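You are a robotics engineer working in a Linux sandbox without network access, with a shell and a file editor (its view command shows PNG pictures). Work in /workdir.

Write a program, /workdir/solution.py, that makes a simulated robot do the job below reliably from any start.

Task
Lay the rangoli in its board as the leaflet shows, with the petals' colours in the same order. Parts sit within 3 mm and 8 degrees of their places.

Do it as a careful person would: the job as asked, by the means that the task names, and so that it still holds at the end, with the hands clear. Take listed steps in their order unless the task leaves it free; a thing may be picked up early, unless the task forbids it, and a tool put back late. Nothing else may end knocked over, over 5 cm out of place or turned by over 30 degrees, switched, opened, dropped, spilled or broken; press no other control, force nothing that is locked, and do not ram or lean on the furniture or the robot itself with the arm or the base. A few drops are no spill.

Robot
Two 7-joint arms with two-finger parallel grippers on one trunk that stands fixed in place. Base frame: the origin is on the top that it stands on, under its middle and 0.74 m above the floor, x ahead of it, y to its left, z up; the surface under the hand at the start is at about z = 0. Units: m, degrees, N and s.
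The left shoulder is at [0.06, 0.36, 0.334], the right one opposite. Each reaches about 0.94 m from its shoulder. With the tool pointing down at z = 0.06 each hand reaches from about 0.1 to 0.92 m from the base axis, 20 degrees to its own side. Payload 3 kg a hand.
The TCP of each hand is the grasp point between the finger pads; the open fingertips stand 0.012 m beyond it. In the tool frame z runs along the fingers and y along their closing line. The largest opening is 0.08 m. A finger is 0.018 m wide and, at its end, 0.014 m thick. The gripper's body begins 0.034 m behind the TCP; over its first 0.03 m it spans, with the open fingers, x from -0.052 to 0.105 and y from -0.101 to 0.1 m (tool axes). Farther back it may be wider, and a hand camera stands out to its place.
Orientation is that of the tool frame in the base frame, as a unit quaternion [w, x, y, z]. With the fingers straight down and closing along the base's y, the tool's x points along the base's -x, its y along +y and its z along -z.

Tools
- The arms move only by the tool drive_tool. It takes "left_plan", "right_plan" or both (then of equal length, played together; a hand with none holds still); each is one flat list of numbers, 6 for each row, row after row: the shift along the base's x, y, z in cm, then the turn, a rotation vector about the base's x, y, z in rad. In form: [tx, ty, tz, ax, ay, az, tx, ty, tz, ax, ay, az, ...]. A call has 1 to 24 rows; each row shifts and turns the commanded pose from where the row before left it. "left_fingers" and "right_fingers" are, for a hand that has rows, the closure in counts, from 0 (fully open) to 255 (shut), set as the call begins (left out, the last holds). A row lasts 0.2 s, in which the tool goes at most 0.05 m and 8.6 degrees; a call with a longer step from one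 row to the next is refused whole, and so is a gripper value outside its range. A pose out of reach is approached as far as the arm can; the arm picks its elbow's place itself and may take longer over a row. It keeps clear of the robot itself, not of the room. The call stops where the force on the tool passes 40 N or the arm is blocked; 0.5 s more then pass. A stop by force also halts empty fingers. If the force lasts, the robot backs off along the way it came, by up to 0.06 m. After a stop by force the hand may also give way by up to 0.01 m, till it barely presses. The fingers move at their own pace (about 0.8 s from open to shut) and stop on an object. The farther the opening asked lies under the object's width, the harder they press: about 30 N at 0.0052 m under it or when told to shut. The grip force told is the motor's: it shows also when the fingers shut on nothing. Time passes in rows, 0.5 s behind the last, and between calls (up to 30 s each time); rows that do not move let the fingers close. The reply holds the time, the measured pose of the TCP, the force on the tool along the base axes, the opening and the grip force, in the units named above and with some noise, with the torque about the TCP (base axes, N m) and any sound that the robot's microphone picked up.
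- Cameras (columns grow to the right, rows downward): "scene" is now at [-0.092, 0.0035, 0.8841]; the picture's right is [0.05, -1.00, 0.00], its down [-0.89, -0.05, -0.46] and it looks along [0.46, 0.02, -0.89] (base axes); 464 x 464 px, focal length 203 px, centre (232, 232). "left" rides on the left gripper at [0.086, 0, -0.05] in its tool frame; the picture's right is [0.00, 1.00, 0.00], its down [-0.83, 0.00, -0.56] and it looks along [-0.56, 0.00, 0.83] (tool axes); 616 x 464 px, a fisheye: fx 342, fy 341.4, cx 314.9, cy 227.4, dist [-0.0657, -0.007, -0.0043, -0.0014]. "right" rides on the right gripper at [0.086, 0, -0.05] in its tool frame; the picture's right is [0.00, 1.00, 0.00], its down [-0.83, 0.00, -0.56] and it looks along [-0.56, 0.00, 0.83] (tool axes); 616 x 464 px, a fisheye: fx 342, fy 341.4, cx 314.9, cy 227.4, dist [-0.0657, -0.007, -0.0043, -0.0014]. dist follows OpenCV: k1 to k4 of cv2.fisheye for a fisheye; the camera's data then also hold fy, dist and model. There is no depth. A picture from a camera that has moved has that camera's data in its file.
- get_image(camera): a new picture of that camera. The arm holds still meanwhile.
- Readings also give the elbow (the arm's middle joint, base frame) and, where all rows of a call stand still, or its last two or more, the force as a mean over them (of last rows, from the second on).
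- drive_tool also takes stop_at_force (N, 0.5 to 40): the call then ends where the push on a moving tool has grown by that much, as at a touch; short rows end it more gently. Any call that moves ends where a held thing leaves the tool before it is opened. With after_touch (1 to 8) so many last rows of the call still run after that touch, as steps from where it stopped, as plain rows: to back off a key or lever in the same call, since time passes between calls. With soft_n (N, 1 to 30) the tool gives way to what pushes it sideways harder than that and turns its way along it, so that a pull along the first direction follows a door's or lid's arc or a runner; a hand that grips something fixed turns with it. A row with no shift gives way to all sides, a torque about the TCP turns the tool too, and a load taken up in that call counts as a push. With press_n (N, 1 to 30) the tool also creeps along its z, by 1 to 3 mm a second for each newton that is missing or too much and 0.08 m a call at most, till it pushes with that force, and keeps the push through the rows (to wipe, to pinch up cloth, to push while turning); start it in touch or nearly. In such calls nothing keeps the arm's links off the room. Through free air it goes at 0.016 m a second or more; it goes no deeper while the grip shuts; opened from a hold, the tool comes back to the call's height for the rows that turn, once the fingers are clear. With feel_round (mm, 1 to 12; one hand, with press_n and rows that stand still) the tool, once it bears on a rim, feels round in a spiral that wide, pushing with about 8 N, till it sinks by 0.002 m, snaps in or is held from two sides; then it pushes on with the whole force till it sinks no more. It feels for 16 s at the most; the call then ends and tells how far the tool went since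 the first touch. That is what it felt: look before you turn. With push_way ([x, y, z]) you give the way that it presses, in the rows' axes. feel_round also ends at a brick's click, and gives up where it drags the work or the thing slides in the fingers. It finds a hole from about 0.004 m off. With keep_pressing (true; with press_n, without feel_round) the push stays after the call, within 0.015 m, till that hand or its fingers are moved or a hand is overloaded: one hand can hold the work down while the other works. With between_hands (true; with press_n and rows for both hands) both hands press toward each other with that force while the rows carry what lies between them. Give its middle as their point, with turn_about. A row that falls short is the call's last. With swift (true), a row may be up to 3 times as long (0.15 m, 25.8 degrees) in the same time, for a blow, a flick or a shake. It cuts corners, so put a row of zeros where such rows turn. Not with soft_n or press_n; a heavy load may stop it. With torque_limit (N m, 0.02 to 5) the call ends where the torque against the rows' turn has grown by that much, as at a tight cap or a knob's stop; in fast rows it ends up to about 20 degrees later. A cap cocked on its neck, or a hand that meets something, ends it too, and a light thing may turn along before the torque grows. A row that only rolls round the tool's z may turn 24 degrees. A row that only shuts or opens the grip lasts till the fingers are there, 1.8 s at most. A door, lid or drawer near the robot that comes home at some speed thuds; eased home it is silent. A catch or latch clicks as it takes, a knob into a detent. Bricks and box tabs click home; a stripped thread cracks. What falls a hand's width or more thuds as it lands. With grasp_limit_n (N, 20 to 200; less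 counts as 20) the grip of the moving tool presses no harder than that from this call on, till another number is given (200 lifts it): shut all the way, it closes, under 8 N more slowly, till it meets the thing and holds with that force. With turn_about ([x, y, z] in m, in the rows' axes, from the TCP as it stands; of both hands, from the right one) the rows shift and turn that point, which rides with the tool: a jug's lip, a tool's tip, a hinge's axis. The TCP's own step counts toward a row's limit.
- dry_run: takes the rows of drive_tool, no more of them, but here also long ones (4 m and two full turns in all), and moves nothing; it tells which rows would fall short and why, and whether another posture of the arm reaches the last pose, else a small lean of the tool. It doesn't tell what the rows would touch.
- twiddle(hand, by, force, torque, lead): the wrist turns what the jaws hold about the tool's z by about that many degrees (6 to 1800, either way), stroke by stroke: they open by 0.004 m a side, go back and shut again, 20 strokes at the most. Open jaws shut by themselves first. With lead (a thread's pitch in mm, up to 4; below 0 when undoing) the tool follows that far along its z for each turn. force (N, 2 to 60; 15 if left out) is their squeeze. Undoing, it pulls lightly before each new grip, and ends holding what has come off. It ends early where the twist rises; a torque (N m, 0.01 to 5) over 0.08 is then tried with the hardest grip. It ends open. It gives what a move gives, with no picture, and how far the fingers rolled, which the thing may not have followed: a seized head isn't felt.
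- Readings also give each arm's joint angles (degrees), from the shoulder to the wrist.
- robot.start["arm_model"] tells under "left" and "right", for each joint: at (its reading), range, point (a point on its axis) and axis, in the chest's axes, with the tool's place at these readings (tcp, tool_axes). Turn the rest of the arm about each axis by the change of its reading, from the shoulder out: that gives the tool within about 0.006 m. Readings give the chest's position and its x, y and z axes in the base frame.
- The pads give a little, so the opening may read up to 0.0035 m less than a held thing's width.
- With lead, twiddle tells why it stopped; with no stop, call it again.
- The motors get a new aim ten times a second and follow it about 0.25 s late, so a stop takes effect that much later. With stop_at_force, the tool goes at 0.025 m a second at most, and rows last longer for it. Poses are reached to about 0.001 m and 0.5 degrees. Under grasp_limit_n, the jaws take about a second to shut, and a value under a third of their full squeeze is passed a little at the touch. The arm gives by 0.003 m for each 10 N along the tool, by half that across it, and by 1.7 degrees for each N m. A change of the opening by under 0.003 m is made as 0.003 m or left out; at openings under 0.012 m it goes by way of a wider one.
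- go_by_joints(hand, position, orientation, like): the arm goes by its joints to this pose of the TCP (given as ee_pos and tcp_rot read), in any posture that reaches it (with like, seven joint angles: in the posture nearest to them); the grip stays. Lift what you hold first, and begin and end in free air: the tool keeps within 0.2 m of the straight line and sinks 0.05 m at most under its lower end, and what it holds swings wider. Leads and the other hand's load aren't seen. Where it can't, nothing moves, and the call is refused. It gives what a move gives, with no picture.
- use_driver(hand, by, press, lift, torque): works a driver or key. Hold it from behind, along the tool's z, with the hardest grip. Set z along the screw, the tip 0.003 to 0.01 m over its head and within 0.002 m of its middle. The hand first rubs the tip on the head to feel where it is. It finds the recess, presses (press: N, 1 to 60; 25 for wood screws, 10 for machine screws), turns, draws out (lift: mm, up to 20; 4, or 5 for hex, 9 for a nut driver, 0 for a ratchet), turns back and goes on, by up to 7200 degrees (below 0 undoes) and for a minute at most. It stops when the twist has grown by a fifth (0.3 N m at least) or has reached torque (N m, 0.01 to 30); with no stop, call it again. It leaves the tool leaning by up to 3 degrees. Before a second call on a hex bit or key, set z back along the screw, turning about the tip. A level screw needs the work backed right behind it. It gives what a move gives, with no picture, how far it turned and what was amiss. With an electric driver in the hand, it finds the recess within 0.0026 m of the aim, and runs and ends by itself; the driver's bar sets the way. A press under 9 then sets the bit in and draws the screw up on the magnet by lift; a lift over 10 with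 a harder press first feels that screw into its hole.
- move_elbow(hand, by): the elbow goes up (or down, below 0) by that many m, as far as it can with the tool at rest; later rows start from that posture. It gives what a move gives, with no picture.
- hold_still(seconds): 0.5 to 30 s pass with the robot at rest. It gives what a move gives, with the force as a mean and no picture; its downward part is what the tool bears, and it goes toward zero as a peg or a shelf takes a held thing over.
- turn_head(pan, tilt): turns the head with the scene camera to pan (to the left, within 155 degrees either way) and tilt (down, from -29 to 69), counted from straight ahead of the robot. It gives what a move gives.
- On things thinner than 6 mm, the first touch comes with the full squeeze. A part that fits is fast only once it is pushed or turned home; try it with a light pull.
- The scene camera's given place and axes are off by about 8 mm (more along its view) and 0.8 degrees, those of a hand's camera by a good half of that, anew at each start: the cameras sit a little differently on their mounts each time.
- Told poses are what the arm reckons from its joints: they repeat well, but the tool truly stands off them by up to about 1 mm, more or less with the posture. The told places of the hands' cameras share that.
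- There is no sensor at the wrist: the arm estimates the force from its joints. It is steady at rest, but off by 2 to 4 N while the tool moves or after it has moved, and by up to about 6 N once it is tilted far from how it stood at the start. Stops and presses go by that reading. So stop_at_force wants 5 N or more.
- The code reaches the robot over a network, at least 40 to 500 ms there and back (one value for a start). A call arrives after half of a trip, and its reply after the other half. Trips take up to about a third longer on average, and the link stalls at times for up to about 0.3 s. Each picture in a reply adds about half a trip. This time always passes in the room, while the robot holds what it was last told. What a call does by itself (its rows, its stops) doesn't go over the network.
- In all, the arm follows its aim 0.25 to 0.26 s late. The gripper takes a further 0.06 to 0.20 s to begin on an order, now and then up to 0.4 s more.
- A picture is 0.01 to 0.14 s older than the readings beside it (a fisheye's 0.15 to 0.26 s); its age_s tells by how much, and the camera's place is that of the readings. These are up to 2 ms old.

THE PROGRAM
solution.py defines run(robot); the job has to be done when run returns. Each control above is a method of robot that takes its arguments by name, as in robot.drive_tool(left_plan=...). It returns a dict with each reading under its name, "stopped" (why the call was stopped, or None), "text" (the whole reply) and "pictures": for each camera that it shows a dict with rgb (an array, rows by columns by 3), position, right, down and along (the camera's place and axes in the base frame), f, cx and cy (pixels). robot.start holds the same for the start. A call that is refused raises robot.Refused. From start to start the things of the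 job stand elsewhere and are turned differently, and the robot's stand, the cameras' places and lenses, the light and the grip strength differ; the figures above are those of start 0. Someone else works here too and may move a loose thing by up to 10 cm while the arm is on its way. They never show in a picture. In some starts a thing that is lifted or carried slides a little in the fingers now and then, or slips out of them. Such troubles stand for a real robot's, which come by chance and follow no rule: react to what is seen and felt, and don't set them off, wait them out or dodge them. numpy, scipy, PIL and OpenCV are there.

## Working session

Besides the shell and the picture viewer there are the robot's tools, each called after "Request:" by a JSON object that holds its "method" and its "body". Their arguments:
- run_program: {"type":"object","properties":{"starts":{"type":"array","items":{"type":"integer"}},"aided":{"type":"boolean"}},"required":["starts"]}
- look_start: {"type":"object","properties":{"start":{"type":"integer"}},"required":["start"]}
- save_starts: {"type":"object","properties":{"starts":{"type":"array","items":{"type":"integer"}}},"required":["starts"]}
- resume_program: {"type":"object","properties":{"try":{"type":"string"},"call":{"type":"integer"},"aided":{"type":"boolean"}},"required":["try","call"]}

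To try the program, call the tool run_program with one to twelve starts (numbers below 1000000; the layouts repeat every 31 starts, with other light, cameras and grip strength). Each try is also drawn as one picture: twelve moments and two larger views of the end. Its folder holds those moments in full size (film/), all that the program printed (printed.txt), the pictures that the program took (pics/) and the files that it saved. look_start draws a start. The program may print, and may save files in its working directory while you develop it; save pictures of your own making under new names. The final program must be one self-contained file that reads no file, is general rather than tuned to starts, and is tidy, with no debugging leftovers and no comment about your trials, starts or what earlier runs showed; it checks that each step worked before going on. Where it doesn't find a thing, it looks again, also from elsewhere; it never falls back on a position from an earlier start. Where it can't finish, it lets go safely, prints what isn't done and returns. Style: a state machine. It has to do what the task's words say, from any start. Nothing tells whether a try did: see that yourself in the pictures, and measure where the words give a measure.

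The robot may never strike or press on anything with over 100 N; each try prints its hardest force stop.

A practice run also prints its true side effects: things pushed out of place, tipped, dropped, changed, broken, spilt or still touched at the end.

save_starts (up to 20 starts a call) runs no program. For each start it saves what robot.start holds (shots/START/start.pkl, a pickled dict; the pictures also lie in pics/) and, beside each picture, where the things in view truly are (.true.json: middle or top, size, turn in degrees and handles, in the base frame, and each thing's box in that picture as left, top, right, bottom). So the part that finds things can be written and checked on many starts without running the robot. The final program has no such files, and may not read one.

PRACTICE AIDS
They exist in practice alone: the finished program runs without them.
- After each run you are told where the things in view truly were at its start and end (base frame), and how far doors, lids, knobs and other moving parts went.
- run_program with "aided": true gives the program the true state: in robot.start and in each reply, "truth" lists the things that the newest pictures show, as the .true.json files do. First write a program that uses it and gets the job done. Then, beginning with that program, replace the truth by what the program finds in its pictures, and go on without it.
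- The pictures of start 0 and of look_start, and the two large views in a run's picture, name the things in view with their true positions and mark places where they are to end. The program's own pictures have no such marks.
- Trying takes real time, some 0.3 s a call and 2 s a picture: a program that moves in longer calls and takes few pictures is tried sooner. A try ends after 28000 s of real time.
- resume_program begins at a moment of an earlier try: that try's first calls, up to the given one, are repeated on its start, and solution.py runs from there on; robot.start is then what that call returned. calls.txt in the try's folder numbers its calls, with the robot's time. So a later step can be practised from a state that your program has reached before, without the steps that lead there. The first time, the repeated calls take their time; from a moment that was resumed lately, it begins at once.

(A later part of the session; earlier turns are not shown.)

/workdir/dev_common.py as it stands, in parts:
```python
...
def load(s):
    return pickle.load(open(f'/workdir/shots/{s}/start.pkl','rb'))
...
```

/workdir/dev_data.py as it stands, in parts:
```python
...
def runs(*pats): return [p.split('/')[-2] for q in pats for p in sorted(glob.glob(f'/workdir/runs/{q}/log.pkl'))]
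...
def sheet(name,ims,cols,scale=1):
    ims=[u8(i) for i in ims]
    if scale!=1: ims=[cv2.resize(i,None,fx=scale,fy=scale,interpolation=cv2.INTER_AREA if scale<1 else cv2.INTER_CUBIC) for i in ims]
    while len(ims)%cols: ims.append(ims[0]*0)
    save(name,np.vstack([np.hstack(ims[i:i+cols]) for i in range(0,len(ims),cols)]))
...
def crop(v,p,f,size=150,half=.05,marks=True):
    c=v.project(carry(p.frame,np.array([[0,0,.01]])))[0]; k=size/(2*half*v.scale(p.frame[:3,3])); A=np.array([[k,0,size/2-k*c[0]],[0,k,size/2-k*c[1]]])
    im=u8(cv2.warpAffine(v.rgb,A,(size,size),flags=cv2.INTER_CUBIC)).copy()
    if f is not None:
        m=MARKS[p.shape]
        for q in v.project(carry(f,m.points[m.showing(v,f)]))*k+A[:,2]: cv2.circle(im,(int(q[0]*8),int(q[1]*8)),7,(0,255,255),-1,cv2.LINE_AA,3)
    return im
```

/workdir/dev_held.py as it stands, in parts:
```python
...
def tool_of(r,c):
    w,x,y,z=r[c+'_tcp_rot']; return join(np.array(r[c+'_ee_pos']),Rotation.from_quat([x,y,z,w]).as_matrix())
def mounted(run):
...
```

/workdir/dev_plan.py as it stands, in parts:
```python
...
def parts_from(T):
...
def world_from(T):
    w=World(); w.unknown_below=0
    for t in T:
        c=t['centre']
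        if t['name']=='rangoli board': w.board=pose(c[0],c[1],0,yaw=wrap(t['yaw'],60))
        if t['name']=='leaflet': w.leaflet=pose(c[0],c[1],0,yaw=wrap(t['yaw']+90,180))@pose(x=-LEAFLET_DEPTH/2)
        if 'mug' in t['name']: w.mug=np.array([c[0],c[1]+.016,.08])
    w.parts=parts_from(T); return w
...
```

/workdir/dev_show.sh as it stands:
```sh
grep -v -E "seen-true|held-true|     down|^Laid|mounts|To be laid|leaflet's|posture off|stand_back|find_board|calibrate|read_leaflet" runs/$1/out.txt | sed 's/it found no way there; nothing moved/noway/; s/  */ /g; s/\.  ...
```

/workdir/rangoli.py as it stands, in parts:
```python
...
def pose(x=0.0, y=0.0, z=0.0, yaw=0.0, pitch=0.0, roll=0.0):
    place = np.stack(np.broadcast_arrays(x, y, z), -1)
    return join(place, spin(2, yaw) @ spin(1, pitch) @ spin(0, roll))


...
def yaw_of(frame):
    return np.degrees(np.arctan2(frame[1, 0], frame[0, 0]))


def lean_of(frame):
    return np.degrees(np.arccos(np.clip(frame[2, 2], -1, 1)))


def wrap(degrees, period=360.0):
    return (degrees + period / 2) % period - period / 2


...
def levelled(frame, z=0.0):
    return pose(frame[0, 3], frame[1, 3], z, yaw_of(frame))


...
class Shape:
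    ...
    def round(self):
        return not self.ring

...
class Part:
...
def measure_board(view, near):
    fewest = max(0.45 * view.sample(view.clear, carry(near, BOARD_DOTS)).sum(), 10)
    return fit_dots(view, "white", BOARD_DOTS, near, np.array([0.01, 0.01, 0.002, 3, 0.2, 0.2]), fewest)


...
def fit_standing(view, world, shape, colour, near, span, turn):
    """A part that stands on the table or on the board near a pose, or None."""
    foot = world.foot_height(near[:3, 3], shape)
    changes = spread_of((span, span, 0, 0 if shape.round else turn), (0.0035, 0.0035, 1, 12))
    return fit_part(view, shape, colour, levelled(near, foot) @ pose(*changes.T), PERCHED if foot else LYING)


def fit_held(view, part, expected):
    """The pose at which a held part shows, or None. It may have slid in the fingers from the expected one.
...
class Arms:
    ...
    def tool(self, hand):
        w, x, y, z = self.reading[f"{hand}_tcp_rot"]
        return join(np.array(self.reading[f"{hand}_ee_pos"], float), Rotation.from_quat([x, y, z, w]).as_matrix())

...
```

Request:
{"method": "run_program", "body": {"starts": [18,28,23,13,0,2,3,6,7,8,10,12], "aided": true}}

```text
start 18: the program ran to its end; ended at 696 s after 386 calls; force stops 0; side effects: none; picture: runs/016_start18/film.png
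truly, at the start (base frame, m): rangoli board middle [0.326, -0.22, 0.012], turned 90.0 degrees; small yellow petal middle [0.104, -0.569, 0.01], turned 105.0 degrees; small green petal middle [0.336, -0.524, 0.01], turned -126.0 degrees; small yellow petal middle [0.282, -0.516, 0.01], turned 94.0 degrees; small green petal middle [0.227, -0.566, 0.01], turned -128.0 degrees; small yellow petal middle [0.435, -0.534, 0.01], turned -86.0 degrees; small green petal middle [0.404, -0.415, 0.01], turned -35.0 degrees; large pink petal middle [0.542, 0.155, 0.01], turned -65.0 degrees; large orange petal middle [0.14, 0.008, 0.01], turned 66.0 degrees; large blue petal middle [0.123, 0.166, 0.01], turned 135.0 degrees; large pink petal middle [0.302, 0.057, 0.01], turned 129.0 degrees; large orange petal middle [0.47, 0.097, 0.01], turned 92.0 degrees; large blue petal middle [0.504, 0.0, 0.01], turned -18.0 degrees; lamp dish middle [0.567, -0.571, 0.01], turned 144.0 degrees; tea light middle [0.529, -0.648, 0.017], turned 3.0 degrees; leaflet middle [0.67, -0.205, 0.133], turned -94.0 degrees
truly, at the end (base frame, m): rangoli board middle [0.326, -0.22, 0.012], turned 90.0 degrees; small yellow petal middle [0.326, -0.28, 0.027], turned -90.0 degrees; small green petal middle [0.327, -0.16, 0.027], turned 90.0 degrees; small yellow petal middle [0.275, -0.19, 0.027], turned 150.0 degrees; small green petal middle [0.275, -0.249, 0.027], turned -150.0 degrees; small yellow petal middle [0.378, -0.191, 0.027], turned 29.0 degrees; small green petal middle [0.378, -0.25, 0.027], turned -30.0 degrees; large pink petal middle [0.378, -0.312, 0.027], turned -60.0 degrees; large orange petal middle [0.22, -0.22, 0.027], turned 180.0 degrees; large blue petal middle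 [0.273, -0.31, 0.027], turned -120.0 degrees; large pink petal middle [0.274, -0.128, 0.027], turned 120.0 degrees; large orange petal middle [0.432, -0.221, 0.027], turned 0.0 degrees; large blue petal middle [0.38, -0.129, 0.027], turned 60.0 degrees; lamp dish middle [0.325, -0.22, 0.027], turned -174.0 degrees; tea light middle [0.326, -0.22, 0.048], turned 70.0 degrees
The rangoli is laid
clock 695.9 calls 387 setbacks 7 700s

start 28: the program ran to its end; ended at 985 s after 602 calls; force stops 0; side effects: none; picture: runs/016_start28/film.png
truly, at the start (base frame, m): rangoli board middle [0.345, -0.088, 0.012], turned -102.0 degrees; small yellow petal middle [0.29, -0.457, 0.01], turned -80.0 degrees; small green petal middle [0.094, -0.214, 0.01], turned 110.0 degrees; small yellow petal middle [0.407, -0.451, 0.01], turned 132.0 degrees; small green petal middle [0.363, -0.324, 0.01], turned -117.0 degrees; small yellow petal middle [0.218, -0.313, 0.01], turned 145.0 degrees; small green petal middle [0.414, -0.345, 0.01], turned 84.0 degrees; large pink petal middle [0.603, 0.208, 0.01], turned -5.0 degrees; large orange petal middle [0.307, 0.248, 0.01], turned 29.0 degrees; large blue petal middle [0.459, 0.15, 0.01], turned 171.0 degrees; large pink petal middle [0.437, 0.381, 0.01], turned -35.0 degrees; large orange petal middle [0.347, 0.459, 0.01], turned 166.0 degrees; large blue petal middle [0.077, 0.117, 0.01], turned 5.0 degrees; lamp dish middle [0.186, -0.469, 0.01], turned 115.0 degrees; tea light middle [0.485, -0.413, 0.017], turned -158.0 degrees; leaflet middle [0.653, -0.051, 0.133], turned -94.0 degrees
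truly, at the end (base frame, m): rangoli board middle [0.345, -0.088, 0.012], turned -102.0 degrees; small yellow petal middle [0.401, -0.069, 0.027], turned 18.0 degrees; small green petal middle [0.289, -0.108, 0.027], turned -162.0 degrees; small yellow petal middle [0.3, -0.049, 0.027], turned 139.0 degrees; small green petal middle [0.389, -0.128, 0.027], turned -42.0 degrees; small yellow petal middle [0.333, -0.146, 0.027], turned -102.0 degrees; small green petal middle [0.357, -0.03, 0.027], turned 79.0 degrees; large pink petal middle [0.603, 0.208, 0.01], turned -5.0 degrees; large orange petal middle [0.449, -0.109, 0.027], turned -12.0 degrees; large blue petal middle [0.414, -0.008, 0.027], turned 48.0 degrees; large pink petal middle [0.377, -0.188, 0.027], turned -71.0 degrees; large orange petal middle [0.347, 0.459, 0.01], turned 166.0 degrees; large blue petal middle [0.077, 0.117, 0.01], turned 5.0 degrees; lamp dish middle [0.345, -0.087, 0.027], turned -117.0 degrees; tea light middle [0.346, -0.087, 0.048], turned -101.0 degrees; blue mould cover middle [0.285, -1.07, 0.011], turned -90.0 degrees
Not laid: orange large petal at 30 degrees, pink large petal at 150 degrees, orange large petal at -150 degrees, blue large petal at -90 degrees
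clock 984.7 calls 603 setbacks 41 945s

start 23: the program ran to its end; ended at 764 s after 423 calls; force stops 0; side effects: none; picture: runs/016_start23/film.png
truly, at the start (base frame, m): rangoli board middle [0.323, -0.245, 0.012], turned 89.0 degrees; small yellow petal middle [0.469, -0.648, 0.01], turned 20.0 degrees; small green petal middle [0.361, -0.498, 0.01], turned -86.0 degrees; small yellow petal middle [0.468, -0.46, 0.01], turned 178.0 degrees; small green petal middle [0.261, -0.584, 0.01], turned 98.0 degrees; small yellow petal middle [0.365, -0.608, 0.01], turned -16.0 degrees; small green petal middle [0.281, -0.669, 0.01], turned -125.0 degrees; large pink petal middle [0.098, -0.038, 0.01], turned -171.0 degrees; large orange petal middle [0.42, 0.007, 0.01], turned 37.0 degrees; large blue petal middle [0.561, 0.025, 0.01], turned 138.0 degrees; large pink petal middle [0.438, 0.154, 0.01], turned -102.0 degrees; large orange petal middle [0.304, 0.24, 0.01], turned 29.0 degrees; large blue petal middle [0.259, 0.147, 0.01], turned -39.0 degrees; lamp dish middle [0.072, -0.536, 0.01], turned -2.0 degrees; tea light middle [0.303, -0.458, 0.017], turned -51.0 degrees; leaflet middle [0.656, -0.25, 0.133], turned -91.0 degrees
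truly, at the end (base frame, m): rangoli board middle [0.323, -0.245, 0.012], turned 89.0 degrees; small yellow petal middle [0.375, -0.216, 0.027], turned 30.0 degrees; small green petal middle [0.374, -0.276, 0.027], turned -31.0 degrees; small yellow petal middle [0.272, -0.215, 0.027], turned 149.0 degrees; small green petal middle [0.271, -0.274, 0.027], turned -151.0 degrees; small yellow petal middle [0.323, -0.304, 0.027], turned -91.0 degrees; small green petal middle [0.323, -0.186, 0.027], turned 89.0 degrees; large pink petal middle [0.374, -0.337, 0.027], turned -61.0 degrees; large orange petal middle [0.429, -0.247, 0.027], turned 0.0 degrees; large blue petal middle [0.377, -0.155, 0.027], turned 59.0 degrees; large pink petal middle [0.272, -0.154, 0.027], turned 120.0 degrees; large orange petal middle [0.218, -0.243, 0.027], turned 179.0 degrees; large blue petal middle [0.269, -0.336, 0.027], turned -121.0 degrees; lamp dish middle [0.323, -0.245, 0.027], turned -167.0 degrees; tea light middle [0.323, -0.245, 0.048], turned -156.0 degrees
The rangoli is laid
clock 763.8 calls 424 setbacks 8 783s

start 13: the program ran to its end; ended at 737 s after 433 calls; force stops 0; side effects: none; picture: runs/016_start13/film.png
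truly, at the start (base frame, m): rangoli board middle [0.357, -0.234, 0.012], turned -95.0 degrees; small yellow petal middle [0.245, -0.578, 0.01], turned 48.0 degrees; small green petal middle [0.429, -0.461, 0.01], turned 55.0 degrees; small yellow petal middle [0.493, -0.442, 0.01], turned -114.0 degrees; small green petal middle [0.418, -0.587, 0.01], turned 10.0 degrees; small yellow petal middle [0.473, -0.672, 0.01], turned -121.0 degrees; small green petal middle [0.321, -0.743, 0.01], turned -39.0 degrees; large pink petal middle [0.159, 0.208, 0.01], turned -1.0 degrees; large orange petal middle [0.513, 0.147, 0.01], turned 37.0 degrees; large blue petal middle [0.354, -0.004, 0.01], turned 33.0 degrees; large pink petal middle [0.271, 0.107, 0.01], turned -55.0 degrees; large orange petal middle [0.54, 0.009, 0.01], turned 61.0 degrees; large blue petal middle [0.175, 0.042, 0.01], turned -133.0 degrees; lamp dish middle [0.22, -0.475, 0.01], turned -31.0 degrees; tea light middle [0.118, -0.624, 0.017], turned -180.0 degrees; leaflet middle [0.661, -0.309, 0.133], turned -95.0 degrees
truly, at the end (base frame, m): rangoli board middle [0.357, -0.234, 0.012], turned -95.0 degrees; small yellow petal middle [0.308, -0.2, 0.027], turned 145.0 degrees; small green petal middle [0.362, -0.176, 0.027], turned 85.0 degrees; small yellow petal middle [0.351, -0.294, 0.027], turned -95.0 degrees; small green petal middle [0.405, -0.267, 0.027], turned -33.0 degrees; small yellow petal middle [0.411, -0.21, 0.027], turned 24.0 degrees; small green petal middle [0.304, -0.259, 0.027], turned -156.0 degrees; large pink petal middle [0.401, -0.33, 0.027], turned -65.0 degrees; large orange petal middle [0.252, -0.225, 0.027], turned 175.0 degrees; large blue petal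 middle [0.419, -0.148, 0.027], turned 55.0 degrees; large pink petal middle [0.313, -0.139, 0.027], turned 115.0 degrees; large orange petal middle [0.463, -0.244, 0.027], turned -6.0 degrees; large blue petal middle [0.296, -0.32, 0.027], turned -126.0 degrees; lamp dish middle [0.356, -0.234, 0.027], turned 130.0 degrees; tea light middle [0.357, -0.234, 0.048], turned 132.0 degrees
The rangoli is laid
clock 737.0 calls 434 setbacks 7 763s

start 0: the program ran to its end; ended at 572 s after 295 calls; force stops 0; side effects: none; picture: runs/016_start0/film.png
truly, at the start (base frame, m): rangoli board middle [0.365, -0.065, 0.012], turned -95.0 degrees; small yellow petal middle [0.438, -0.357, 0.01], turned -117.0 degrees; small green petal middle [0.156, -0.155, 0.01], turned -101.0 degrees; small yellow petal middle [0.432, -0.264, 0.01], turned 160.0 degrees; small green petal middle [0.337, -0.263, 0.01], turned 175.0 degrees; small yellow petal middle [0.617, -0.347, 0.01], turned -23.0 degrees; small green petal middle [0.36, -0.323, 0.01], turned 167.0 degrees; large pink petal middle [0.198, 0.229, 0.01], turned -11.0 degrees; large orange petal middle [0.602, 0.323, 0.01], turned -125.0 degrees; large blue petal middle [0.337, 0.205, 0.01], turned -101.0 degrees; large pink petal middle [0.29, 0.356, 0.01], turned 23.0 degrees; large orange petal middle [0.487, 0.345, 0.01], turned -119.0 degrees; large blue petal middle [0.465, 0.236, 0.01], turned -86.0 degrees; lamp dish middle [0.344, -0.405, 0.01], turned -164.0 degrees; tea light middle [0.511, -0.306, 0.017], turned -152.0 degrees; leaflet middle [0.659, 0.032, 0.133], turned -89.0 degrees
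truly, at the end (base frame, m): rangoli board middle [0.365, -0.065, 0.012], turned -95.0 degrees; small yellow petal middle [0.36, -0.124, 0.027], turned -95.0 degrees; small green petal middle [0.413, -0.099, 0.027], turned -35.0 degrees; small yellow petal middle [0.316, -0.031, 0.027], turned 145.0 degrees; small green petal middle [0.31, -0.09, 0.027], turned -155.0 degrees; small yellow petal middle [0.419, -0.039, 0.027], turned 26.0 degrees; small green petal middle [0.37, -0.006, 0.027], turned 85.0 degrees; large pink petal middle [0.41, -0.161, 0.027], turned -65.0 degrees; large orange petal middle [0.259, -0.056, 0.027], turned 175.0 degrees; large blue petal middle [0.425, 0.022, 0.027], turned 55.0 degrees; large pink petal middle [0.32, 0.031, 0.027], turned 115.0 degrees; large orange petal middle [0.469, -0.074, 0.027], turned -5.0 degrees; large blue petal middle [0.304, -0.151, 0.027], turned -125.0 degrees; lamp dish middle [0.365, -0.065, 0.027], turned 14.0 degrees; tea light middle [0.365, -0.065, 0.048], turned -116.0 degrees; blue mould cover middle [0.285, -1.07, 0.011], turned -90.0 degrees
The rangoli is laid
clock 571.7 calls 296 setbacks 2 565s

start 2: the program ran to its end; ended at 505 s after 309 calls; force stops 0; side effects: none; picture: runs/016_start2/film.png
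truly, at the start (base frame, m): rangoli board middle [0.364, -0.071, 0.012], turned -85.0 degrees; small yellow petal middle [0.589, -0.382, 0.01], turned -85.0 degrees; small green petal middle [0.337, -0.342, 0.01], turned 163.0 degrees; small yellow petal middle [0.42, -0.282, 0.01], turned 7.0 degrees; small green petal middle [0.335, -0.402, 0.01], turned 163.0 degrees; small yellow petal middle [0.245, -0.422, 0.01], turned 100.0 degrees; small green petal middle [0.5, -0.341, 0.01], turned 3.0 degrees; large pink petal middle [0.368, 0.259, 0.01], turned -156.0 degrees; large orange petal middle [0.143, 0.193, 0.01], turned -40.0 degrees; large blue petal middle [0.468, 0.182, 0.01], turned -167.0 degrees; large pink petal middle [0.446, 0.42, 0.01], turned 120.0 degrees; large orange petal middle [0.476, 0.285, 0.01], turned 59.0 degrees; large blue petal middle [0.256, 0.321, 0.01], turned 161.0 degrees; lamp dish middle [0.327, -0.481, 0.01], turned -155.0 degrees; tea light middle [0.501, -0.441, 0.017], turned 18.0 degrees; leaflet middle [0.676, -0.107, 0.133], turned -90.0 degrees
truly, at the end (base frame, m): rangoli board middle [0.364, -0.071, 0.012], turned -85.0 degrees; small yellow petal middle [0.413, -0.037, 0.027], turned 35.0 degrees; small green petal middle [0.316, -0.105, 0.027], turned -145.0 degrees; small yellow petal middle [0.309, -0.045, 0.027], turned 155.0 degrees; small green petal middle [0.358, -0.011, 0.027], turned 95.0 degrees; small yellow petal middle [0.369, -0.13, 0.027], turned -85.0 degrees; small green petal middle [0.418, -0.096, 0.027], turned -25.0 degrees; large pink petal middle [0.303, 0.015, 0.027], turned 125.0 degrees; large orange petal middle [0.469, -0.061, 0.027], turned 5.0 degrees; large blue petal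 middle [0.408, 0.024, 0.027], turned 65.0 degrees; large pink petal middle [0.424, -0.157, 0.027], turned -55.0 degrees; large orange petal middle [0.258, -0.081, 0.027], turned -175.0 degrees; large blue petal middle [0.319, -0.166, 0.027], turned -115.0 degrees; lamp dish middle [0.363, -0.071, 0.027], turned -90.0 degrees; tea light middle [0.364, -0.072, 0.048], turned 76.0 degrees; blue mould cover middle [0.285, -1.07, 0.011], turned -90.0 degrees
The rangoli is laid
clock 504.9 calls 310 setbacks 2 509s

start 3: the program ran to its end; ended at 550 s after 319 calls; force stops 0; side effects: none; picture: runs/016_start3/film.png
truly, at the start (base frame, m): rangoli board middle [0.362, -0.149, 0.012], turned 90.0 degrees; small yellow petal middle [0.218, -0.356, 0.01], turned 153.0 degrees; small green petal middle [0.318, -0.593, 0.01], turned -11.0 degrees; small yellow petal middle [0.323, -0.419, 0.01], turned 167.0 degrees; small green petal middle [0.434, -0.551, 0.01], turned 127.0 degrees; small yellow petal middle [0.407, -0.457, 0.01], turned -100.0 degrees; small green petal middle [0.245, -0.488, 0.01], turned 175.0 degrees; large pink petal middle [0.528, 0.174, 0.01], turned -125.0 degrees; large orange petal middle [0.143, 0.146, 0.01], turned -80.0 degrees; large blue petal middle [0.244, 0.338, 0.01], turned -21.0 degrees; large pink petal middle [0.501, 0.076, 0.01], turned 127.0 degrees; large orange petal middle [0.396, 0.323, 0.01], turned 30.0 degrees; large blue petal middle [0.289, 0.062, 0.01], turned 33.0 degrees; lamp dish middle [0.472, -0.387, 0.01], turned 98.0 degrees; tea light middle [0.497, -0.514, 0.017], turned -164.0 degrees; leaflet middle [0.642, -0.193, 0.133], turned -90.0 degrees
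truly, at the end (base frame, m): rangoli board middle [0.362, -0.149, 0.012], turned 90.0 degrees; small yellow petal middle [0.311, -0.119, 0.027], turned 150.0 degrees; small green petal middle [0.362, -0.089, 0.027], turned 90.0 degrees; small yellow petal middle [0.362, -0.209, 0.027], turned -90.0 degrees; small green petal middle [0.414, -0.179, 0.027], turned -30.0 degrees; small yellow petal middle [0.414, -0.12, 0.027], turned 30.0 degrees; small green petal middle [0.311, -0.179, 0.027], turned -150.0 degrees; large pink petal middle [0.415, -0.241, 0.027], turned -60.0 degrees; large orange petal middle [0.468, -0.15, 0.027], turned 0.0 degrees; large blue petal middle [0.31, -0.24, 0.027], turned -120.0 degrees; large pink petal middle [0.309, -0.057, 0.027], turned 120.0 degrees; large orange petal middle [0.257, -0.149, 0.027], turned -180.0 degrees; large blue petal middle [0.415, -0.058, 0.027], turned 59.0 degrees; lamp dish middle [0.361, -0.15, 0.027], turned 141.0 degrees; tea light middle [0.361, -0.15, 0.048], turned -103.0 degrees
The rangoli is laid
clock 549.8 calls 320 setbacks 2 548s

start 6: the program ran to its end; ended at 577 s after 335 calls; force stops 0; side effects: none; picture: runs/016_start6/film.png
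truly, at the start (base frame, m): rangoli board middle [0.355, -0.022, 0.012], turned 90.0 degrees; small green petal middle [0.457, -0.236, 0.01], turned 12.0 degrees; small yellow petal middle [0.363, -0.447, 0.01], turned 37.0 degrees; small green petal middle [0.457, -0.462, 0.01], turned 147.0 degrees; small yellow petal middle [0.305, -0.337, 0.01], turned 117.0 degrees; small green petal middle [0.519, -0.259, 0.01], turned 21.0 degrees; large pink petal middle [0.388, 0.391, 0.01], turned 128.0 degrees; large orange petal middle [0.409, 0.259, 0.01], turned -108.0 degrees; large blue petal middle [0.295, 0.38, 0.01], turned -115.0 degrees; large pink petal middle [0.545, 0.269, 0.01], turned 2.0 degrees; large orange petal middle [0.188, 0.243, 0.01], turned -164.0 degrees; large blue petal middle [0.331, 0.219, 0.01], turned 101.0 degrees; lamp dish middle [0.436, -0.333, 0.01], turned -57.0 degrees; tea light middle [0.149, -0.207, 0.017], turned -96.0 degrees; leaflet middle [0.669, -0.152, 0.133], turned -92.0 degrees; enamel mug middle [0.68, 0.47, 0.04], turned -78.0 degrees
truly, at the end (base frame, m): rangoli board middle [0.355, -0.022, 0.012], turned 90.0 degrees; small yellow petal middle [0.356, -0.082, 0.027], turned -90.0 degrees; small green petal middle [0.406, -0.052, 0.027], turned -30.0 degrees; small yellow petal middle [0.305, 0.007, 0.027], turned 150.0 degrees; small green petal middle [0.355, 0.037, 0.027], turned 90.0 degrees; small yellow petal middle [0.407, 0.008, 0.027], turned 30.0 degrees; small green petal middle [0.305, -0.052, 0.027], turned -149.0 degrees; large pink petal middle [0.408, -0.114, 0.027], turned -60.0 degrees; large orange petal middle [0.461, -0.022, 0.027], turned -1.0 degrees; large blue petal middle [0.303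, -0.115, 0.027], turned -120.0 degrees; large pink petal middle [0.303, 0.068, 0.027], turned 120.0 degrees; large orange petal middle [0.25, -0.023, 0.027], turned -180.0 degrees; large blue petal middle [0.407, 0.069, 0.027], turned 61.0 degrees; lamp dish middle [0.355, -0.023, 0.027], turned -37.0 degrees; tea light middle [0.355, -0.023, 0.048], turned -68.0 degrees; blue mould cover middle [0.285, -1.07, 0.011], turned -90.0 degrees
The rangoli is laid
clock 577.1 calls 336 setbacks 4 590s

start 7: the program ran to its end; ended at 510 s after 328 calls; force stops 0; side effects: none; picture: runs/016_start7/film.png
truly, at the start (base frame, m): rangoli board middle [0.403, -0.16, 0.012], turned -89.0 degrees; small green petal middle [0.466, -0.443, 0.01], turned -150.0 degrees; small yellow petal middle [0.275, -0.588, 0.01], turned -7.0 degrees; small green petal middle [0.399, -0.449, 0.01], turned -147.0 degrees; small yellow petal middle [0.233, -0.369, 0.01], turned 22.0 degrees; small green petal middle [0.636, -0.43, 0.01], turned 31.0 degrees; large pink petal middle [0.293, 0.167, 0.01], turned -179.0 degrees; large orange petal middle [0.405, 0.066, 0.01], turned -159.0 degrees; large blue petal middle [0.071, 0.116, 0.01], turned -169.0 degrees; large pink petal middle [0.11, 0.04, 0.01], turned 0.0 degrees; large orange petal middle [0.404, 0.162, 0.01], turned 179.0 degrees; large blue petal middle [0.225, 0.333, 0.01], turned -136.0 degrees; lamp dish middle [0.287, -0.48, 0.01], turned 142.0 degrees; tea light middle [0.412, -0.38, 0.017], turned 46.0 degrees; leaflet middle [0.685, -0.139, 0.133], turned -90.0 degrees; notebook middle [0.66, -0.69, 0.007], turned -107.0 degrees
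truly, at the end (base frame, m): rangoli board middle [0.403, -0.16, 0.012], turned -89.0 degrees; small yellow petal middle [0.403, -0.219, 0.027], turned -90.0 degrees; small green petal middle [0.455, -0.19, 0.027], turned -30.0 degrees; small yellow petal middle [0.351, -0.132, 0.027], turned 151.0 degrees; small green petal middle [0.351, -0.191, 0.027], turned -149.0 degrees; small yellow petal middle [0.453, -0.13, 0.027], turned 30.0 degrees; small green petal middle [0.403, -0.1, 0.027], turned 91.0 degrees; large pink petal middle [0.349, -0.07, 0.027], turned 121.0 degrees; large orange petal middle [0.508, -0.159, 0.027], turned 1.0 degrees; large blue petal middle [0.351, -0.252, 0.027], turned -120.0 degrees; large pink petal middle [0.456, -0.252, 0.027], turned -59.0 degrees; large orange petal middle [0.297, -0.162, 0.027], turned -179.0 degrees; large blue petal middle [0.456, -0.068, 0.027], turned 61.0 degrees; lamp dish middle [0.403, -0.161, 0.027], turned 56.0 degrees; tea light middle [0.403, -0.16, 0.048], turned 77.0 degrees
The rangoli is laid
clock 509.9 calls 329 setbacks 2 518s

start 8: the program ran to its end; ended at 759 s after 445 calls; force stops 0; side effects: none; picture: runs/016_start8/film.png
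truly, at the start (base frame, m): rangoli board middle [0.231, -0.142, 0.012], turned 3.0 degrees; small yellow petal middle [0.45, -0.302, 0.01], turned -135.0 degrees; small yellow petal middle [0.392, -0.35, 0.01], turned 104.0 degrees; small green petal middle [0.225, -0.403, 0.01], turned -115.0 degrees; small yellow petal middle [0.277, -0.492, 0.01], turned -67.0 degrees; small green petal middle [0.517, -0.444, 0.01], turned 152.0 degrees; large pink petal middle [0.264, 0.243, 0.01], turned 120.0 degrees; large orange petal middle [0.128, 0.109, 0.01], turned 120.0 degrees; large blue petal middle [0.194, 0.265, 0.01], turned 91.0 degrees; large pink petal middle [0.425, 0.055, 0.01], turned 4.0 degrees; large orange petal middle [0.473, 0.139, 0.01], turned -84.0 degrees; large blue petal middle [0.277, 0.139, 0.01], turned -95.0 degrees; lamp dish middle [0.394, -0.575, 0.01], turned 80.0 degrees; tea light middle [0.288, -0.358, 0.017], turned -69.0 degrees; leaflet middle [0.633, -0.099, 0.133], turned -91.0 degrees; notebook middle [0.61, -0.64, 0.007], turned -107.0 degrees
truly, at the end (base frame, m): rangoli board middle [0.231, -0.142, 0.012], turned 3.0 degrees; small yellow petal middle [0.203, -0.195, 0.027], turned -118.0 degrees; small green petal middle [0.262, -0.192, 0.027], turned -58.0 degrees; small yellow petal middle [0.29, -0.139, 0.027], turned 3.0 degrees; small green petal middle [0.172, -0.145, 0.027], turned -177.0 degrees; small yellow petal middle [0.199, -0.091, 0.027], turned 123.0 degrees; small green petal middle [0.257, -0.089, 0.027], turned 63.0 degrees; large pink petal middle [0.226, -0.037, 0.027], turned 93.0 degrees; large orange petal middle [0.138, -0.093, 0.027], turned 153.0 degrees; large blue petal middle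 [0.142, -0.198, 0.027], turned -148.0 degrees; large pink petal middle [0.235, -0.247, 0.027], turned -87.0 degrees; large orange petal middle [0.324, -0.19, 0.027], turned -27.0 degrees; large blue petal middle [0.32, -0.084, 0.027], turned 33.0 degrees; lamp dish middle [0.23, -0.142, 0.027], turned 165.0 degrees; tea light middle [0.23, -0.142, 0.048], turned -64.0 degrees
The rangoli is laid
clock 758.6 calls 446 setbacks 9 747s

start 10: the program ran to its end; ended at 565 s after 342 calls; force stops 0; side effects: none; picture: runs/016_start10/film.png
truly, at the start (base frame, m): rangoli board middle [0.373, -0.157, 0.012], turned -90.0 degrees; small yellow petal middle [0.176, -0.167, 0.01], turned 77.0 degrees; small green petal middle [0.5, -0.542, 0.01], turned 122.0 degrees; small yellow petal middle [0.388, -0.428, 0.01], turned 142.0 degrees; small green petal middle [0.126, -0.557, 0.01], turned -71.0 degrees; small yellow petal middle [0.578, -0.475, 0.01], turned -38.0 degrees; small green petal middle [0.417, -0.482, 0.01], turned -2.0 degrees; large pink petal middle [0.341, 0.339, 0.01], turned -20.0 degrees; large orange petal middle [0.453, 0.066, 0.01], turned 46.0 degrees; large blue petal middle [0.224, 0.247, 0.01], turned -15.0 degrees; large pink petal middle [0.527, 0.247, 0.01], turned 89.0 degrees; large orange petal middle [0.355, 0.089, 0.01], turned 170.0 degrees; large blue petal middle [0.155, 0.07, 0.01], turned -130.0 degrees; lamp dish middle [0.225, -0.396, 0.01], turned -40.0 degrees; tea light middle [0.545, -0.372, 0.017], turned 98.0 degrees; leaflet middle [0.649, -0.103, 0.133], turned -90.0 degrees
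truly, at the end (base frame, m): rangoli board middle [0.373, -0.157, 0.012], turned -90.0 degrees; small yellow petal middle [0.322, -0.128, 0.027], turned 151.0 degrees; small green petal middle [0.425, -0.187, 0.027], turned -28.0 degrees; small yellow petal middle [0.373, -0.217, 0.027], turned -90.0 degrees; small green petal middle [0.321, -0.188, 0.027], turned -150.0 degrees; small yellow petal middle [0.424, -0.126, 0.027], turned 30.0 degrees; small green petal middle [0.373, -0.098, 0.027], turned 91.0 degrees; large pink petal middle [0.427, -0.248, 0.027], turned -60.0 degrees; large orange petal middle [0.478, -0.157, 0.027], turned 1.0 degrees; large blue petal middle [0.322, -0.249, 0.027], turned -120.0 degrees; large pink petal middle [0.319, -0.066, 0.027], turned 120.0 degrees; large orange petal middle [0.268, -0.159, 0.027], turned -180.0 degrees; large blue petal middle [0.425, -0.066, 0.027], turned 61.0 degrees; lamp dish middle [0.373, -0.158, 0.027], turned -125.0 degrees; tea light middle [0.373, -0.158, 0.048], turned 124.0 degrees
The rangoli is laid
clock 565.5 calls 343 setbacks 7 592s

start 12: the program ran to its end; ended at 608 s after 338 calls; force stops 0; side effects: none; picture: runs/016_start12/film.png
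truly, at the start (base frame, m): rangoli board middle [0.343, 0.018, 0.012], turned -91.0 degrees; small yellow petal middle [0.282, -0.194, 0.01], turned -129.0 degrees; small green petal middle [0.11, -0.031, 0.01], turned -126.0 degrees; small yellow petal middle [0.122, -0.162, 0.01], turned 103.0 degrees; small green petal middle [0.174, -0.281, 0.01], turned -130.0 degrees; small yellow petal middle [0.548, -0.319, 0.01], turned 127.0 degrees; small green petal middle [0.277, -0.482, 0.01], turned 21.0 degrees; large pink petal middle [0.362, 0.459, 0.01], turned 151.0 degrees; large orange petal middle [0.098, 0.185, 0.01], turned -86.0 degrees; large blue petal middle [0.335, 0.351, 0.01], turned 151.0 degrees; large pink petal middle [0.214, 0.262, 0.01], turned -96.0 degrees; large orange petal middle [0.464, 0.367, 0.01], turned 61.0 degrees; large blue petal middle [0.379, 0.246, 0.01], turned -60.0 degrees; lamp dish middle [0.352, -0.353, 0.01], turned -170.0 degrees; tea light middle [0.37, -0.251, 0.017], turned 116.0 degrees; leaflet middle [0.622, 0.001, 0.133], turned -91.0 degrees
truly, at the end (base frame, m): rangoli board middle [0.343, 0.018, 0.012], turned -91.0 degrees; small yellow petal middle [0.341, -0.042, 0.027], turned -91.0 degrees; small green petal middle [0.291, -0.011, 0.027], turned -150.0 degrees; small yellow petal middle [0.394, 0.047, 0.027], turned 29.0 degrees; small green petal middle [0.394, -0.013, 0.027], turned -31.0 degrees; small yellow petal middle [0.291, 0.048, 0.027], turned 149.0 degrees; small green petal middle [0.343, 0.077, 0.027], turned 89.0 degrees; large pink petal middle [0.291, 0.111, 0.027], turned 119.0 degrees; large orange petal middle [0.236, 0.019, 0.027], turned 179.0 degrees; large blue petal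 middle [0.289, -0.072, 0.027], turned -121.0 degrees; large pink petal middle [0.395, -0.074, 0.027], turned -61.0 degrees; large orange petal middle [0.448, 0.016, 0.027], turned -1.0 degrees; large blue petal middle [0.396, 0.109, 0.027], turned 59.0 degrees; lamp dish middle [0.342, 0.017, 0.027], turned -151.0 degrees; tea light middle [0.342, 0.017, 0.048], turned 136.0 degrees; yellow mould cover middle [0.32, -1.02, 0.011], turned -90.0 degrees
The rangoli is laid
clock 608.2 calls 339 setbacks 4 591s
```

```bash
cd /workdir; sh dev_show.sh 016_start28 | grep -v REFUSED | cut -c1-150 | sed -n 1,200p
```

```text
[25] 42s survey
 mug [0.677 0.486 0.081] bare 258 parts 14
[86] 198s red lamp dish [ 0.186 -0.469] right -> red lamp dish in the middle tilt 15 [ -33 16 -28 160 -147 -24 -12.]
[109] 240s white tea light [ 0.486 -0.412] right -> white tea light in the middle tilt 0 [ -5 13 -2 150 1 17 -174.]
[129] 269s yellow small petal [ 0.408 -0.451] right -> yellow small petal at 180 degrees tilt 0 [ -13 7 -2 162 1 11 -148.]
[145] 292s green small petal [ 0.414 -0.34 ] right -> green small petal at 0 degrees tilt 0 [ 4 6 -0 164 0 10 -120.]
The green small petal is not where it was
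[147] 297s green small petal [ 0.415 -0.345] right -> green small petal at 120 degrees tilt 0 [ 2 6 -0 163 0 10 -82.]
[161] 319s green small petal [ 0.364 -0.323] left -> green small petal at 0 degrees tilt 0 [ 66 54 -1 74 1 51 -52.]
[179] 345s green small petal [ 0.094 -0.214] left -> green small petal at -120 degrees tilt 15 [ 91 28 -6 131 -9 7 24.]
[196] 370s yellow small petal [ 0.29 -0.457] right -> yellow small petal at 60 degrees tilt 0 [ 3 14 -33 153 -152 -17 24.]
[219] 403s yellow small petal [ 0.219 -0.313] left -> [ 0.277 -0.295] tilt 0 [ 70 47 6 89 -7 44 -127.]
The yellow small petal has been set aside for a better grip
[238] 430s yellow small petal [ 0.276 -0.295] left -> yellow small petal at -60 degrees tilt 0 [ 71 44 0 93 -0 43 -98.]
[252] 448s blue large petal [0.46 0.149] left -> blue large petal at 90 degrees tilt 0 [ 28 17 -0 144 0 19 18.]
[266] 470s pink large petal [0.437 0.381] left -> pink large petal at -30 degrees tilt 0 [ -1 8 -3 161 2 12 -40.]
 SLID [-0.9 1.3 -0.9] [-0.7 3.7 0 ]
[280] 492s orange large petal [0.308 0.247] right -> orange large petal at 30 degrees tilt 0 [ 69 38 -1 104 1 38 38.]
The orange large petal has slid in the fingers
[292] 512s divert
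The orange large petal has been set aside for a better grip
[299] 526s orange large petal [ 0.415 -0.314] right -> orange large petal at 30 degrees tilt 0 [ 11 6 -3 164 2 10 17.]
The orange large petal has slid in the fingers
[308] 540s divert
The orange large petal has been set aside for a better grip
[315] 551s orange large petal [ 0.417 -0.315] right -> orange large petal at 30 degrees tilt 0 [ 8 6 -0 164 0 10 18.]
The orange large petal has slid in the fingers
[324] 563s divert
The orange large petal has been set aside for a better grip
[331] 572s orange large petal [ 0.416 -0.315] right -> orange large petal at 30 degrees tilt 0 [ 10 6 -2 164 1 10 18.]
The orange large petal has slid in the fingers
[340] 584s divert
The orange large petal has been set aside for a better grip
[347] 595s orange large petal [ 0.417 -0.315] right -> orange large petal at 30 degrees tilt 0 [ 10 6 -2 164 1 10 18.]
The orange large petal has slid in the fingers
[356] 605s divert
The orange large petal has been set aside for a better grip
[363] 616s orange large petal [ 0.417 -0.315] right -> orange large petal at 30 degrees tilt 0 [ 9 6 -2 164 1 10 18.]
The orange large petal has slid in the fingers
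[372] 629s divert
The orange large petal has been set aside for a better grip
[379] 640s orange large petal [ 0.417 -0.315] right -> orange large petal at 30 degrees tilt 0 [ 10 6 -2 164 1 10 18.]
The orange large petal has slid in the fingers
[388] 653s divert
The orange large petal has been set aside for a better grip
[395] 664s orange large petal [ 0.417 -0.315] right -> orange large petal at 30 degrees tilt 0 [ 9 6 -1 164 0 10 18.]
The orange large petal has slid in the fingers
[404] 677s divert
The orange large petal has been set aside for a better grip
[411] 689s orange large petal [ 0.417 -0.315] right -> orange large petal at 30 degrees tilt 0 [ 10 6 -2 164 1 10 18.]
The orange large petal has slid in the fingers
[420] 702s divert
The orange large petal has been set aside for a better grip
[427] 713s orange large petal [ 0.416 -0.315] right -> orange large petal at 30 degrees tilt 0 [ 8 6 -0 164 0 10 22.]
The orange large petal has slid in the fingers
 SLID [ 4.4 0.1 -9.9] [-0 9.5 0.1]
[436] 725s divert
The orange large petal has been set aside for a better grip
[443] 736s orange large petal [ 0.417 -0.315] right -> orange large petal at 30 degrees tilt 0 [ 11 6 -3 164 2 10 18.]
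The orange large petal has slid in the fingers
[452] 747s divert
 STOPPED drive_tool stopped in row 14 (right hand): the force on the tool changed by as much as
The orange large petal has been set aside for a better grip
[460] 758s orange large petal [ 0.418 -0.315] right -> orange large petal at 30 degrees tilt 0 [ 10 6 -2 164 1 10 20.]
The orange large petal has slid in the fingers
[469] 769s divert
The orange large petal has been set aside for a better grip
[476] 779s orange large petal [ 0.417 -0.315] right -> orange large petal at 30 degrees tilt 0 [ 10 6 -2 164 1 10 18.]
The orange large petal has slid in the fingers
[485] 791s divert
The orange large petal has been set aside for a better grip
[492] 802s orange large petal [ 0.417 -0.316] right -> orange large petal at 30 degrees tilt 0 [ 7 6 0 164 -0 10 20.]
The orange large petal has slid in the fingers
 SLID [ 4 -0.2 -9.9] [-0.4 9.8 0 ]
[501] 813s divert
The orange large petal has been set aside for a better grip
[508] 823s orange large petal [ 0.417 -0.315] right -> orange large petal at 30 degrees tilt 0 [ 10 6 -2 164 1 10 18.]
The orange large petal has slid in the fingers
[517] 835s divert
The orange large petal has been set aside for a better grip
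[524] 845s orange large petal [ 0.417 -0.315] right -> orange large petal at 30 degrees tilt 0 [ 11 6 -3 164 1 10 18.]
The orange large petal has slid in the fingers
[533] 856s divert
The orange large petal has been set aside for a better grip
[540] 867s orange large petal [ 0.417 -0.315] right -> orange large petal at 30 degrees tilt 0 [ 7 6 0 164 -0 10 20.]
The orange large petal has slid in the fingers
 SLID [ 3.8 0.1 -9.8] [-1.1 9.4 0 ]
[549] 878s divert
The orange large petal has been set aside for a better grip
[556] 887s orange large petal [ 0.417 -0.314] right -> orange large petal at 30 degrees tilt 0 [ 11 6 -3 164 2 10 20.]
The orange large petal has slid in the fingers
[565] 899s divert
The orange large petal has been set aside for a better grip
[572] 908s orange large petal [ 0.417 -0.315] right -> orange large petal at 30 degrees tilt 0 [ 8 6 -0 164 0 10 20.]
The orange large petal has slid in the fingers
[581] 919s divert
The orange large petal has been set aside for a better grip
[588] 928s orange large petal [ 0.417 -0.314] right -> orange large petal at 30 degrees tilt 0 [ 7 6 0 164 -0 10 20.]
The orange large petal has slid in the fingers
GIVING UP too many setbacks
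[597] 939s finish
 STOPPED drive_tool stopped in row 15 (right hand): the force on the tool changed by as much as
Not laid: orange large petal at 30 degrees, pink large petal at 150 degrees, orange large petal at -150 degrees, blue large petal at -90 degrees
clock 984.7 calls 603 setbacks 41 945s
```

```bash
cd /workdir; for s in 18 23 13 0 2 3 6 7 8 10 12; do echo "== $s"; grep -E "^The |SLID|^There" runs/016_start$s/out.txt | grep -v -E "leaflet|rangoli is" | sed 's/  */ /g; s/^The //; s/has been set aside for a better grip/aside/' | tr '\n' ';' | cut -c1-900; echo; done
```

```text
== 18
white tea light aside;green small petal aside;yellow small petal aside;yellow small petal has slid in the fingers; SLID [-0.2 0.3 2.1] [ 3.9 -2.6 -0.4];yellow small petal aside;blue large petal aside;orange large petal aside;

== 23
red lamp dish has caught on something; SLID [-0.8 -2. -0.6] [-2.2 2.2 -4.5];red lamp dish has caught on something;red lamp dish aside;white tea light aside; SLID [-0.7 -1. 0.3] [-6.9 1.1 -0.5];green small petal has slipped out of the fingers;orange large petal is not where it was;orange large petal has slipped out of the fingers;board has been moved;pink large petal aside;board has been moved;

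== 13
red lamp dish has slid in the fingers; SLID [-0.8 1.1 -8.8] [2. 0.1 0.5];red lamp dish aside;white tea light aside;yellow small petal aside;yellow small petal aside;blue large petal has slipped out of the fingers;pink large petal aside;

== 0
orange large petal has slid in the fingers; SLID [-3.5 -0. -9.2] [ 0.1 -7.4 -0.1];orange large petal aside;

== 2
green small petal is not where it was;yellow small petal aside; SLID [ 0. 0.4 -0.1] [-0.4 3.6 -0.3];board has been moved; SLID [-2.4 1.1 -1. ] [ 1.2 6.3 -0.2];board has been moved;

== 3
green small petal aside; SLID [ 0.6 -0.3 -0.1] [-5.8 -0.2 0.4];blue large petal has slipped out of the fingers;

== 6
 SLID [ 0.7 2. -2.5] [0.2 0.3 1.3];white tea light has caught on something; SLID [-0.1 -1.1 -0. ] [ 0.6 0.1 -4.1];white tea light has caught on something;white tea light aside; SLID [ 0.1 -0.2 -0.3] [6.9 0.7 0.1]; SLID [-2.1 -2.4 0.5] [-7.4 2.5 -0.7];yellow small petal aside; SLID [-0.4 -1. 0.6] [-7.3 0. 0.1]; SLID [-0.8 -1.6 -0.7] [-3.8 4.3 -0.3]; SLID [-1.2 -0.4 -0.3] [0.1 4.4 0.1];

== 7
yellow small petal aside;pink large petal aside;

== 8
yellow small petal aside;green small petal aside;green small petal aside;orange large petal has slid in the fingers; SLID [ 2.8 -1.5 -6. ] [-14.8 5.6 0.2];orange large petal aside;orange large petal has slid in the fingers; SLID [ 1.6 -1.1 -5.8] [-14.6 5.9 0.6];orange large petal aside;orange large petal has to be taken in another way;blue large petal aside;

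== 10
red lamp dish has caught on something; SLID [1.4 0.6 1.7] [-1.6 -3.9 2.3];red lamp dish has caught on something;red lamp dish aside;white tea light is not where it was;green small petal aside;green small petal has caught on something; SLID [0.7 0.4 0.7] [-0.1 -3.7 -0.2];orange large petal has caught on something;

== 12
yellow small petal is not where it was;green small petal has to be taken in another way;green small petal aside;pink large petal aside;
```

```bash
cd /workdir; cat > dev_aligns.py <<'E'
"""collects (align view, part, expected pose, true part, true board) of aided runs into /tmp/al_RUN.pkl"""
from dev_held import *
def collect(run):
    L=pickle.load(open(f'runs/{run}/log.pkl','rb')); w,V=mounted(run); out=[]
    closes=[(i,h,tool_of(r,h)) for i,(n,kw,r) in enumerate(L) for h in HANDS if kw.get(h+'_fingers')==255]
    for v in V:
        if v.tag!='align': continue
        i,h,g=[c for c in closes if c[0]<v.i][-1]
        a=[x for x in V if x.i<i][-1]
        if not parts_from(a.truth) or not parts_from(v.truth): continue
        p=min(parts_from(a.truth),key=lambda p:np.linalg.norm((p.frame-g)[:3,3]))
        tv=min(parts_from(v.truth),key=lambda q:np.linalg.norm((q.frame-v.tool)[:3,3]))
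        if str(tv)!=str(p) or np.linalg.norm((tv.frame-v.tool)[:3,3])>.05: continue
        tb=world_from(v.truth).board
        if tb is None: continue
        fit=fit_standing(a,world_from(v.truth),p.shape,p.colour,p.frame,.004,12) or p
        exp=v.tool@np.linalg.inv(g)@fit.frame
        b=measure_board(v,tb)
        v.raw=None; v.paints={}; v.rgb=v.rgb.astype(np.float16); v.truth=None
        out.append((v,p.shape.name,p.colour,exp,tv.frame,tb,b))
    pickle.dump(out,open(f'/tmp/al_{run}.pkl','wb')); return out
SH={s.name:s for s in LAYING_ORDER}
def aligns(*pats):
    for run in runs(*pats):
        f=f'/tmp/al_{run}.pkl'
        for v,sn,c,exp,tv,tb,b in (pickle.load(open(f,'rb')) if os.path.exists(f) else collect(run)):
            v.rgb=v.rgb.astype(np.float32)
            yield v,Part(SH[sn],c,tv),exp,tb,b
def err(v,p,f,tb,b):
    F=f if b is None else tb@np.linalg.inv(b)@f
    c=(F@pose(z=.01))[:3,3]-(p.frame[:3,3]+[0,0,.01])
    return np.r_[c@levelled(v.tool)[:3,:3]*1000,0 if p.shape.round else wrap(yaw_of(F)-yaw_of(p.frame))]
if __name__=='__main__':
    np.set_printoptions(precision=1,suppress=True,linewidth=200,sign=' ',floatmode='fixed')
    E={}; ims=[]; last=None
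    for v,p,exp,tb,b in aligns(*sys.argv[1].split(',')):
        if len(sys.argv)>2 and sys.argv[2] not in str(p): continue
        if v.run=='016_start28' and v.i>340: continue
        f=fit_held(v,p,exp); e=None if f is None else err(v,p,f,tb,b)
        if e is not None: E.setdefault(p.shape.name,[]).append(e)
        if e is None or np.abs(e[:2]).max()>1.5 or abs(e[3])>3 or abs(e[2])>2.5:
            print(v.run,v.i,v.hand[0],p,'tilt',round(180-lean_of(v.tool)),'blind',err(v,p,exp,tb,b),'fit',e,f is not None and 'lean %.1f'%lean_of(f),'NOBOARD' if b is None else '')
            ims.append(crop(v,p,f,240,.05))
    for k,e in E.items(): e=np.array(e); print(k,len(e),'median',np.median(e,0),'p68',np.percentile(np.abs(e),68,axis=0),'p95',np.percentile(np.abs(e),95,axis=0))
    if ims: sheet('t.png',ims[:25],5)
E
OMP_NUM_THREADS=1 python dev_aligns.py '016*'
```

```text
016_start0 205 l orange large petal tilt 0 blind [ 0.8 -1.1  0.8  0.2] fit [-3.9 -0.7 -8.2  0.4] lean 6.9 
016_start10 71 l red lamp dish tilt 15 blind [-1.5  0.9  1.4  0.0] fit [-1.4  0.6  2.8  0.0] lean 3.0 
016_start10 265 l orange large petal tilt 0 blind [-0.4 -1.7 -0.3 -0.5] fit [-0.7 -1.9  0.2 -0.1] lean 0.4 
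016_start2 218 r blue large petal tilt 0 blind [-0.9  3.3  0.7  0.7] fit [-0.6  1.7  0.4  0.2] lean 0.4 
016_start2 233 r pink large petal tilt 0 blind [ 1.2  0.4  3.6  0.0] fit [ 0.8 -0.0  2.8 -0.3] lean 3.8 
016_start2 267 l pink large petal tilt 0 blind [ 2.1 -2.0  5.6 -1.9] fit [ 1.0 -0.5  4.7 -0.8] lean 6.3 
016_start23 99 r red lamp dish tilt 15 blind [-1.1  1.7  0.6  0.0] fit [-2.2  0.7  1.4  0.0] lean 2.2 
016_start23 105 r red lamp dish tilt 15 blind [-2.1  0.5  2.3  0.0] fit [-1.9  0.1  2.5  0.0] lean 3.0 
016_start28 291 r orange large petal tilt 0 blind [-1.6  0.4  0.0 -1.4] fit [ -3.9   4.1  -7.2 -17.2] lean 6.5 
016_start28 307 r orange large petal tilt 0 blind [-0.7  1.3 -0.0 -0.9] fit None False 
016_start28 323 r orange large petal tilt 0 blind [-1.0  1.3 -0.0  0.0] fit None False 
016_start28 339 r orange large petal tilt 0 blind [-0.2  0.7 -0.0 -0.0] fit None False 
016_start3 58 r red lamp dish tilt 0 blind [-3.2 -0.4  1.1  0.0] fit [-2.4  0.5  1.0  0.0] lean 0.7 
016_start6 88 l white tea light tilt 0 blind [-0.2  0.8  6.4  0.0] fit [-0.1  0.2  3.1  0.0] lean 3.3 
016_start6 258 r orange large petal tilt 0 blind [-0.3  0.9  3.9  3.6] fit [ 0.0 -0.5  2.5 -0.1] lean 4.2 
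016_start6 286 r blue large petal tilt 0 blind [-0.1 -0.6  3.7  0.1] fit [-0.3 -1.1  3.1  0.0] lean 4.5 
016_start6 303 l pink large petal tilt 0 blind [-2.7 -1.1 -0.0 -1.6] fit [-1.7 -0.7 -0.1 -0.8] lean 0.4 
016_start8 303 l orange large petal tilt 0 blind [ 0.3  0.6  0.8  0.8] fit [ -3.6   2.6  -5.7 -13.9] lean 5.5 
016_start8 319 l orange large petal tilt 0 blind [-0.7  1.0  0.3  1.0] fit [ -3.7   2.4  -5.8 -13.5] lean 6.0 
lamp dish 17 median [-0.8  0.1  0.8  0.0] p68 [ 1.2  0.4  1.0  0.0] p95 [ 2.3  0.7  2.6  0.0]
tea light 14 median [-0.3 -0.1  0.8  0.0] p68 [ 0.6  0.3  0.9  0.0] p95 [ 1.3  0.7  2.0  0.0]
small petal 74 median [-0.1 -0.1  0.0 -0.1] p68 [ 0.6  0.6  0.4  0.6] p95 [ 1.0  1.0  0.8  1.1]
large petal 73 median [-0.5 -0.1  0.0 -0.1] p68 [ 0.7  0.8  0.4  0.6] p95 [ 2.5  1.8  5.1  0.9]
```

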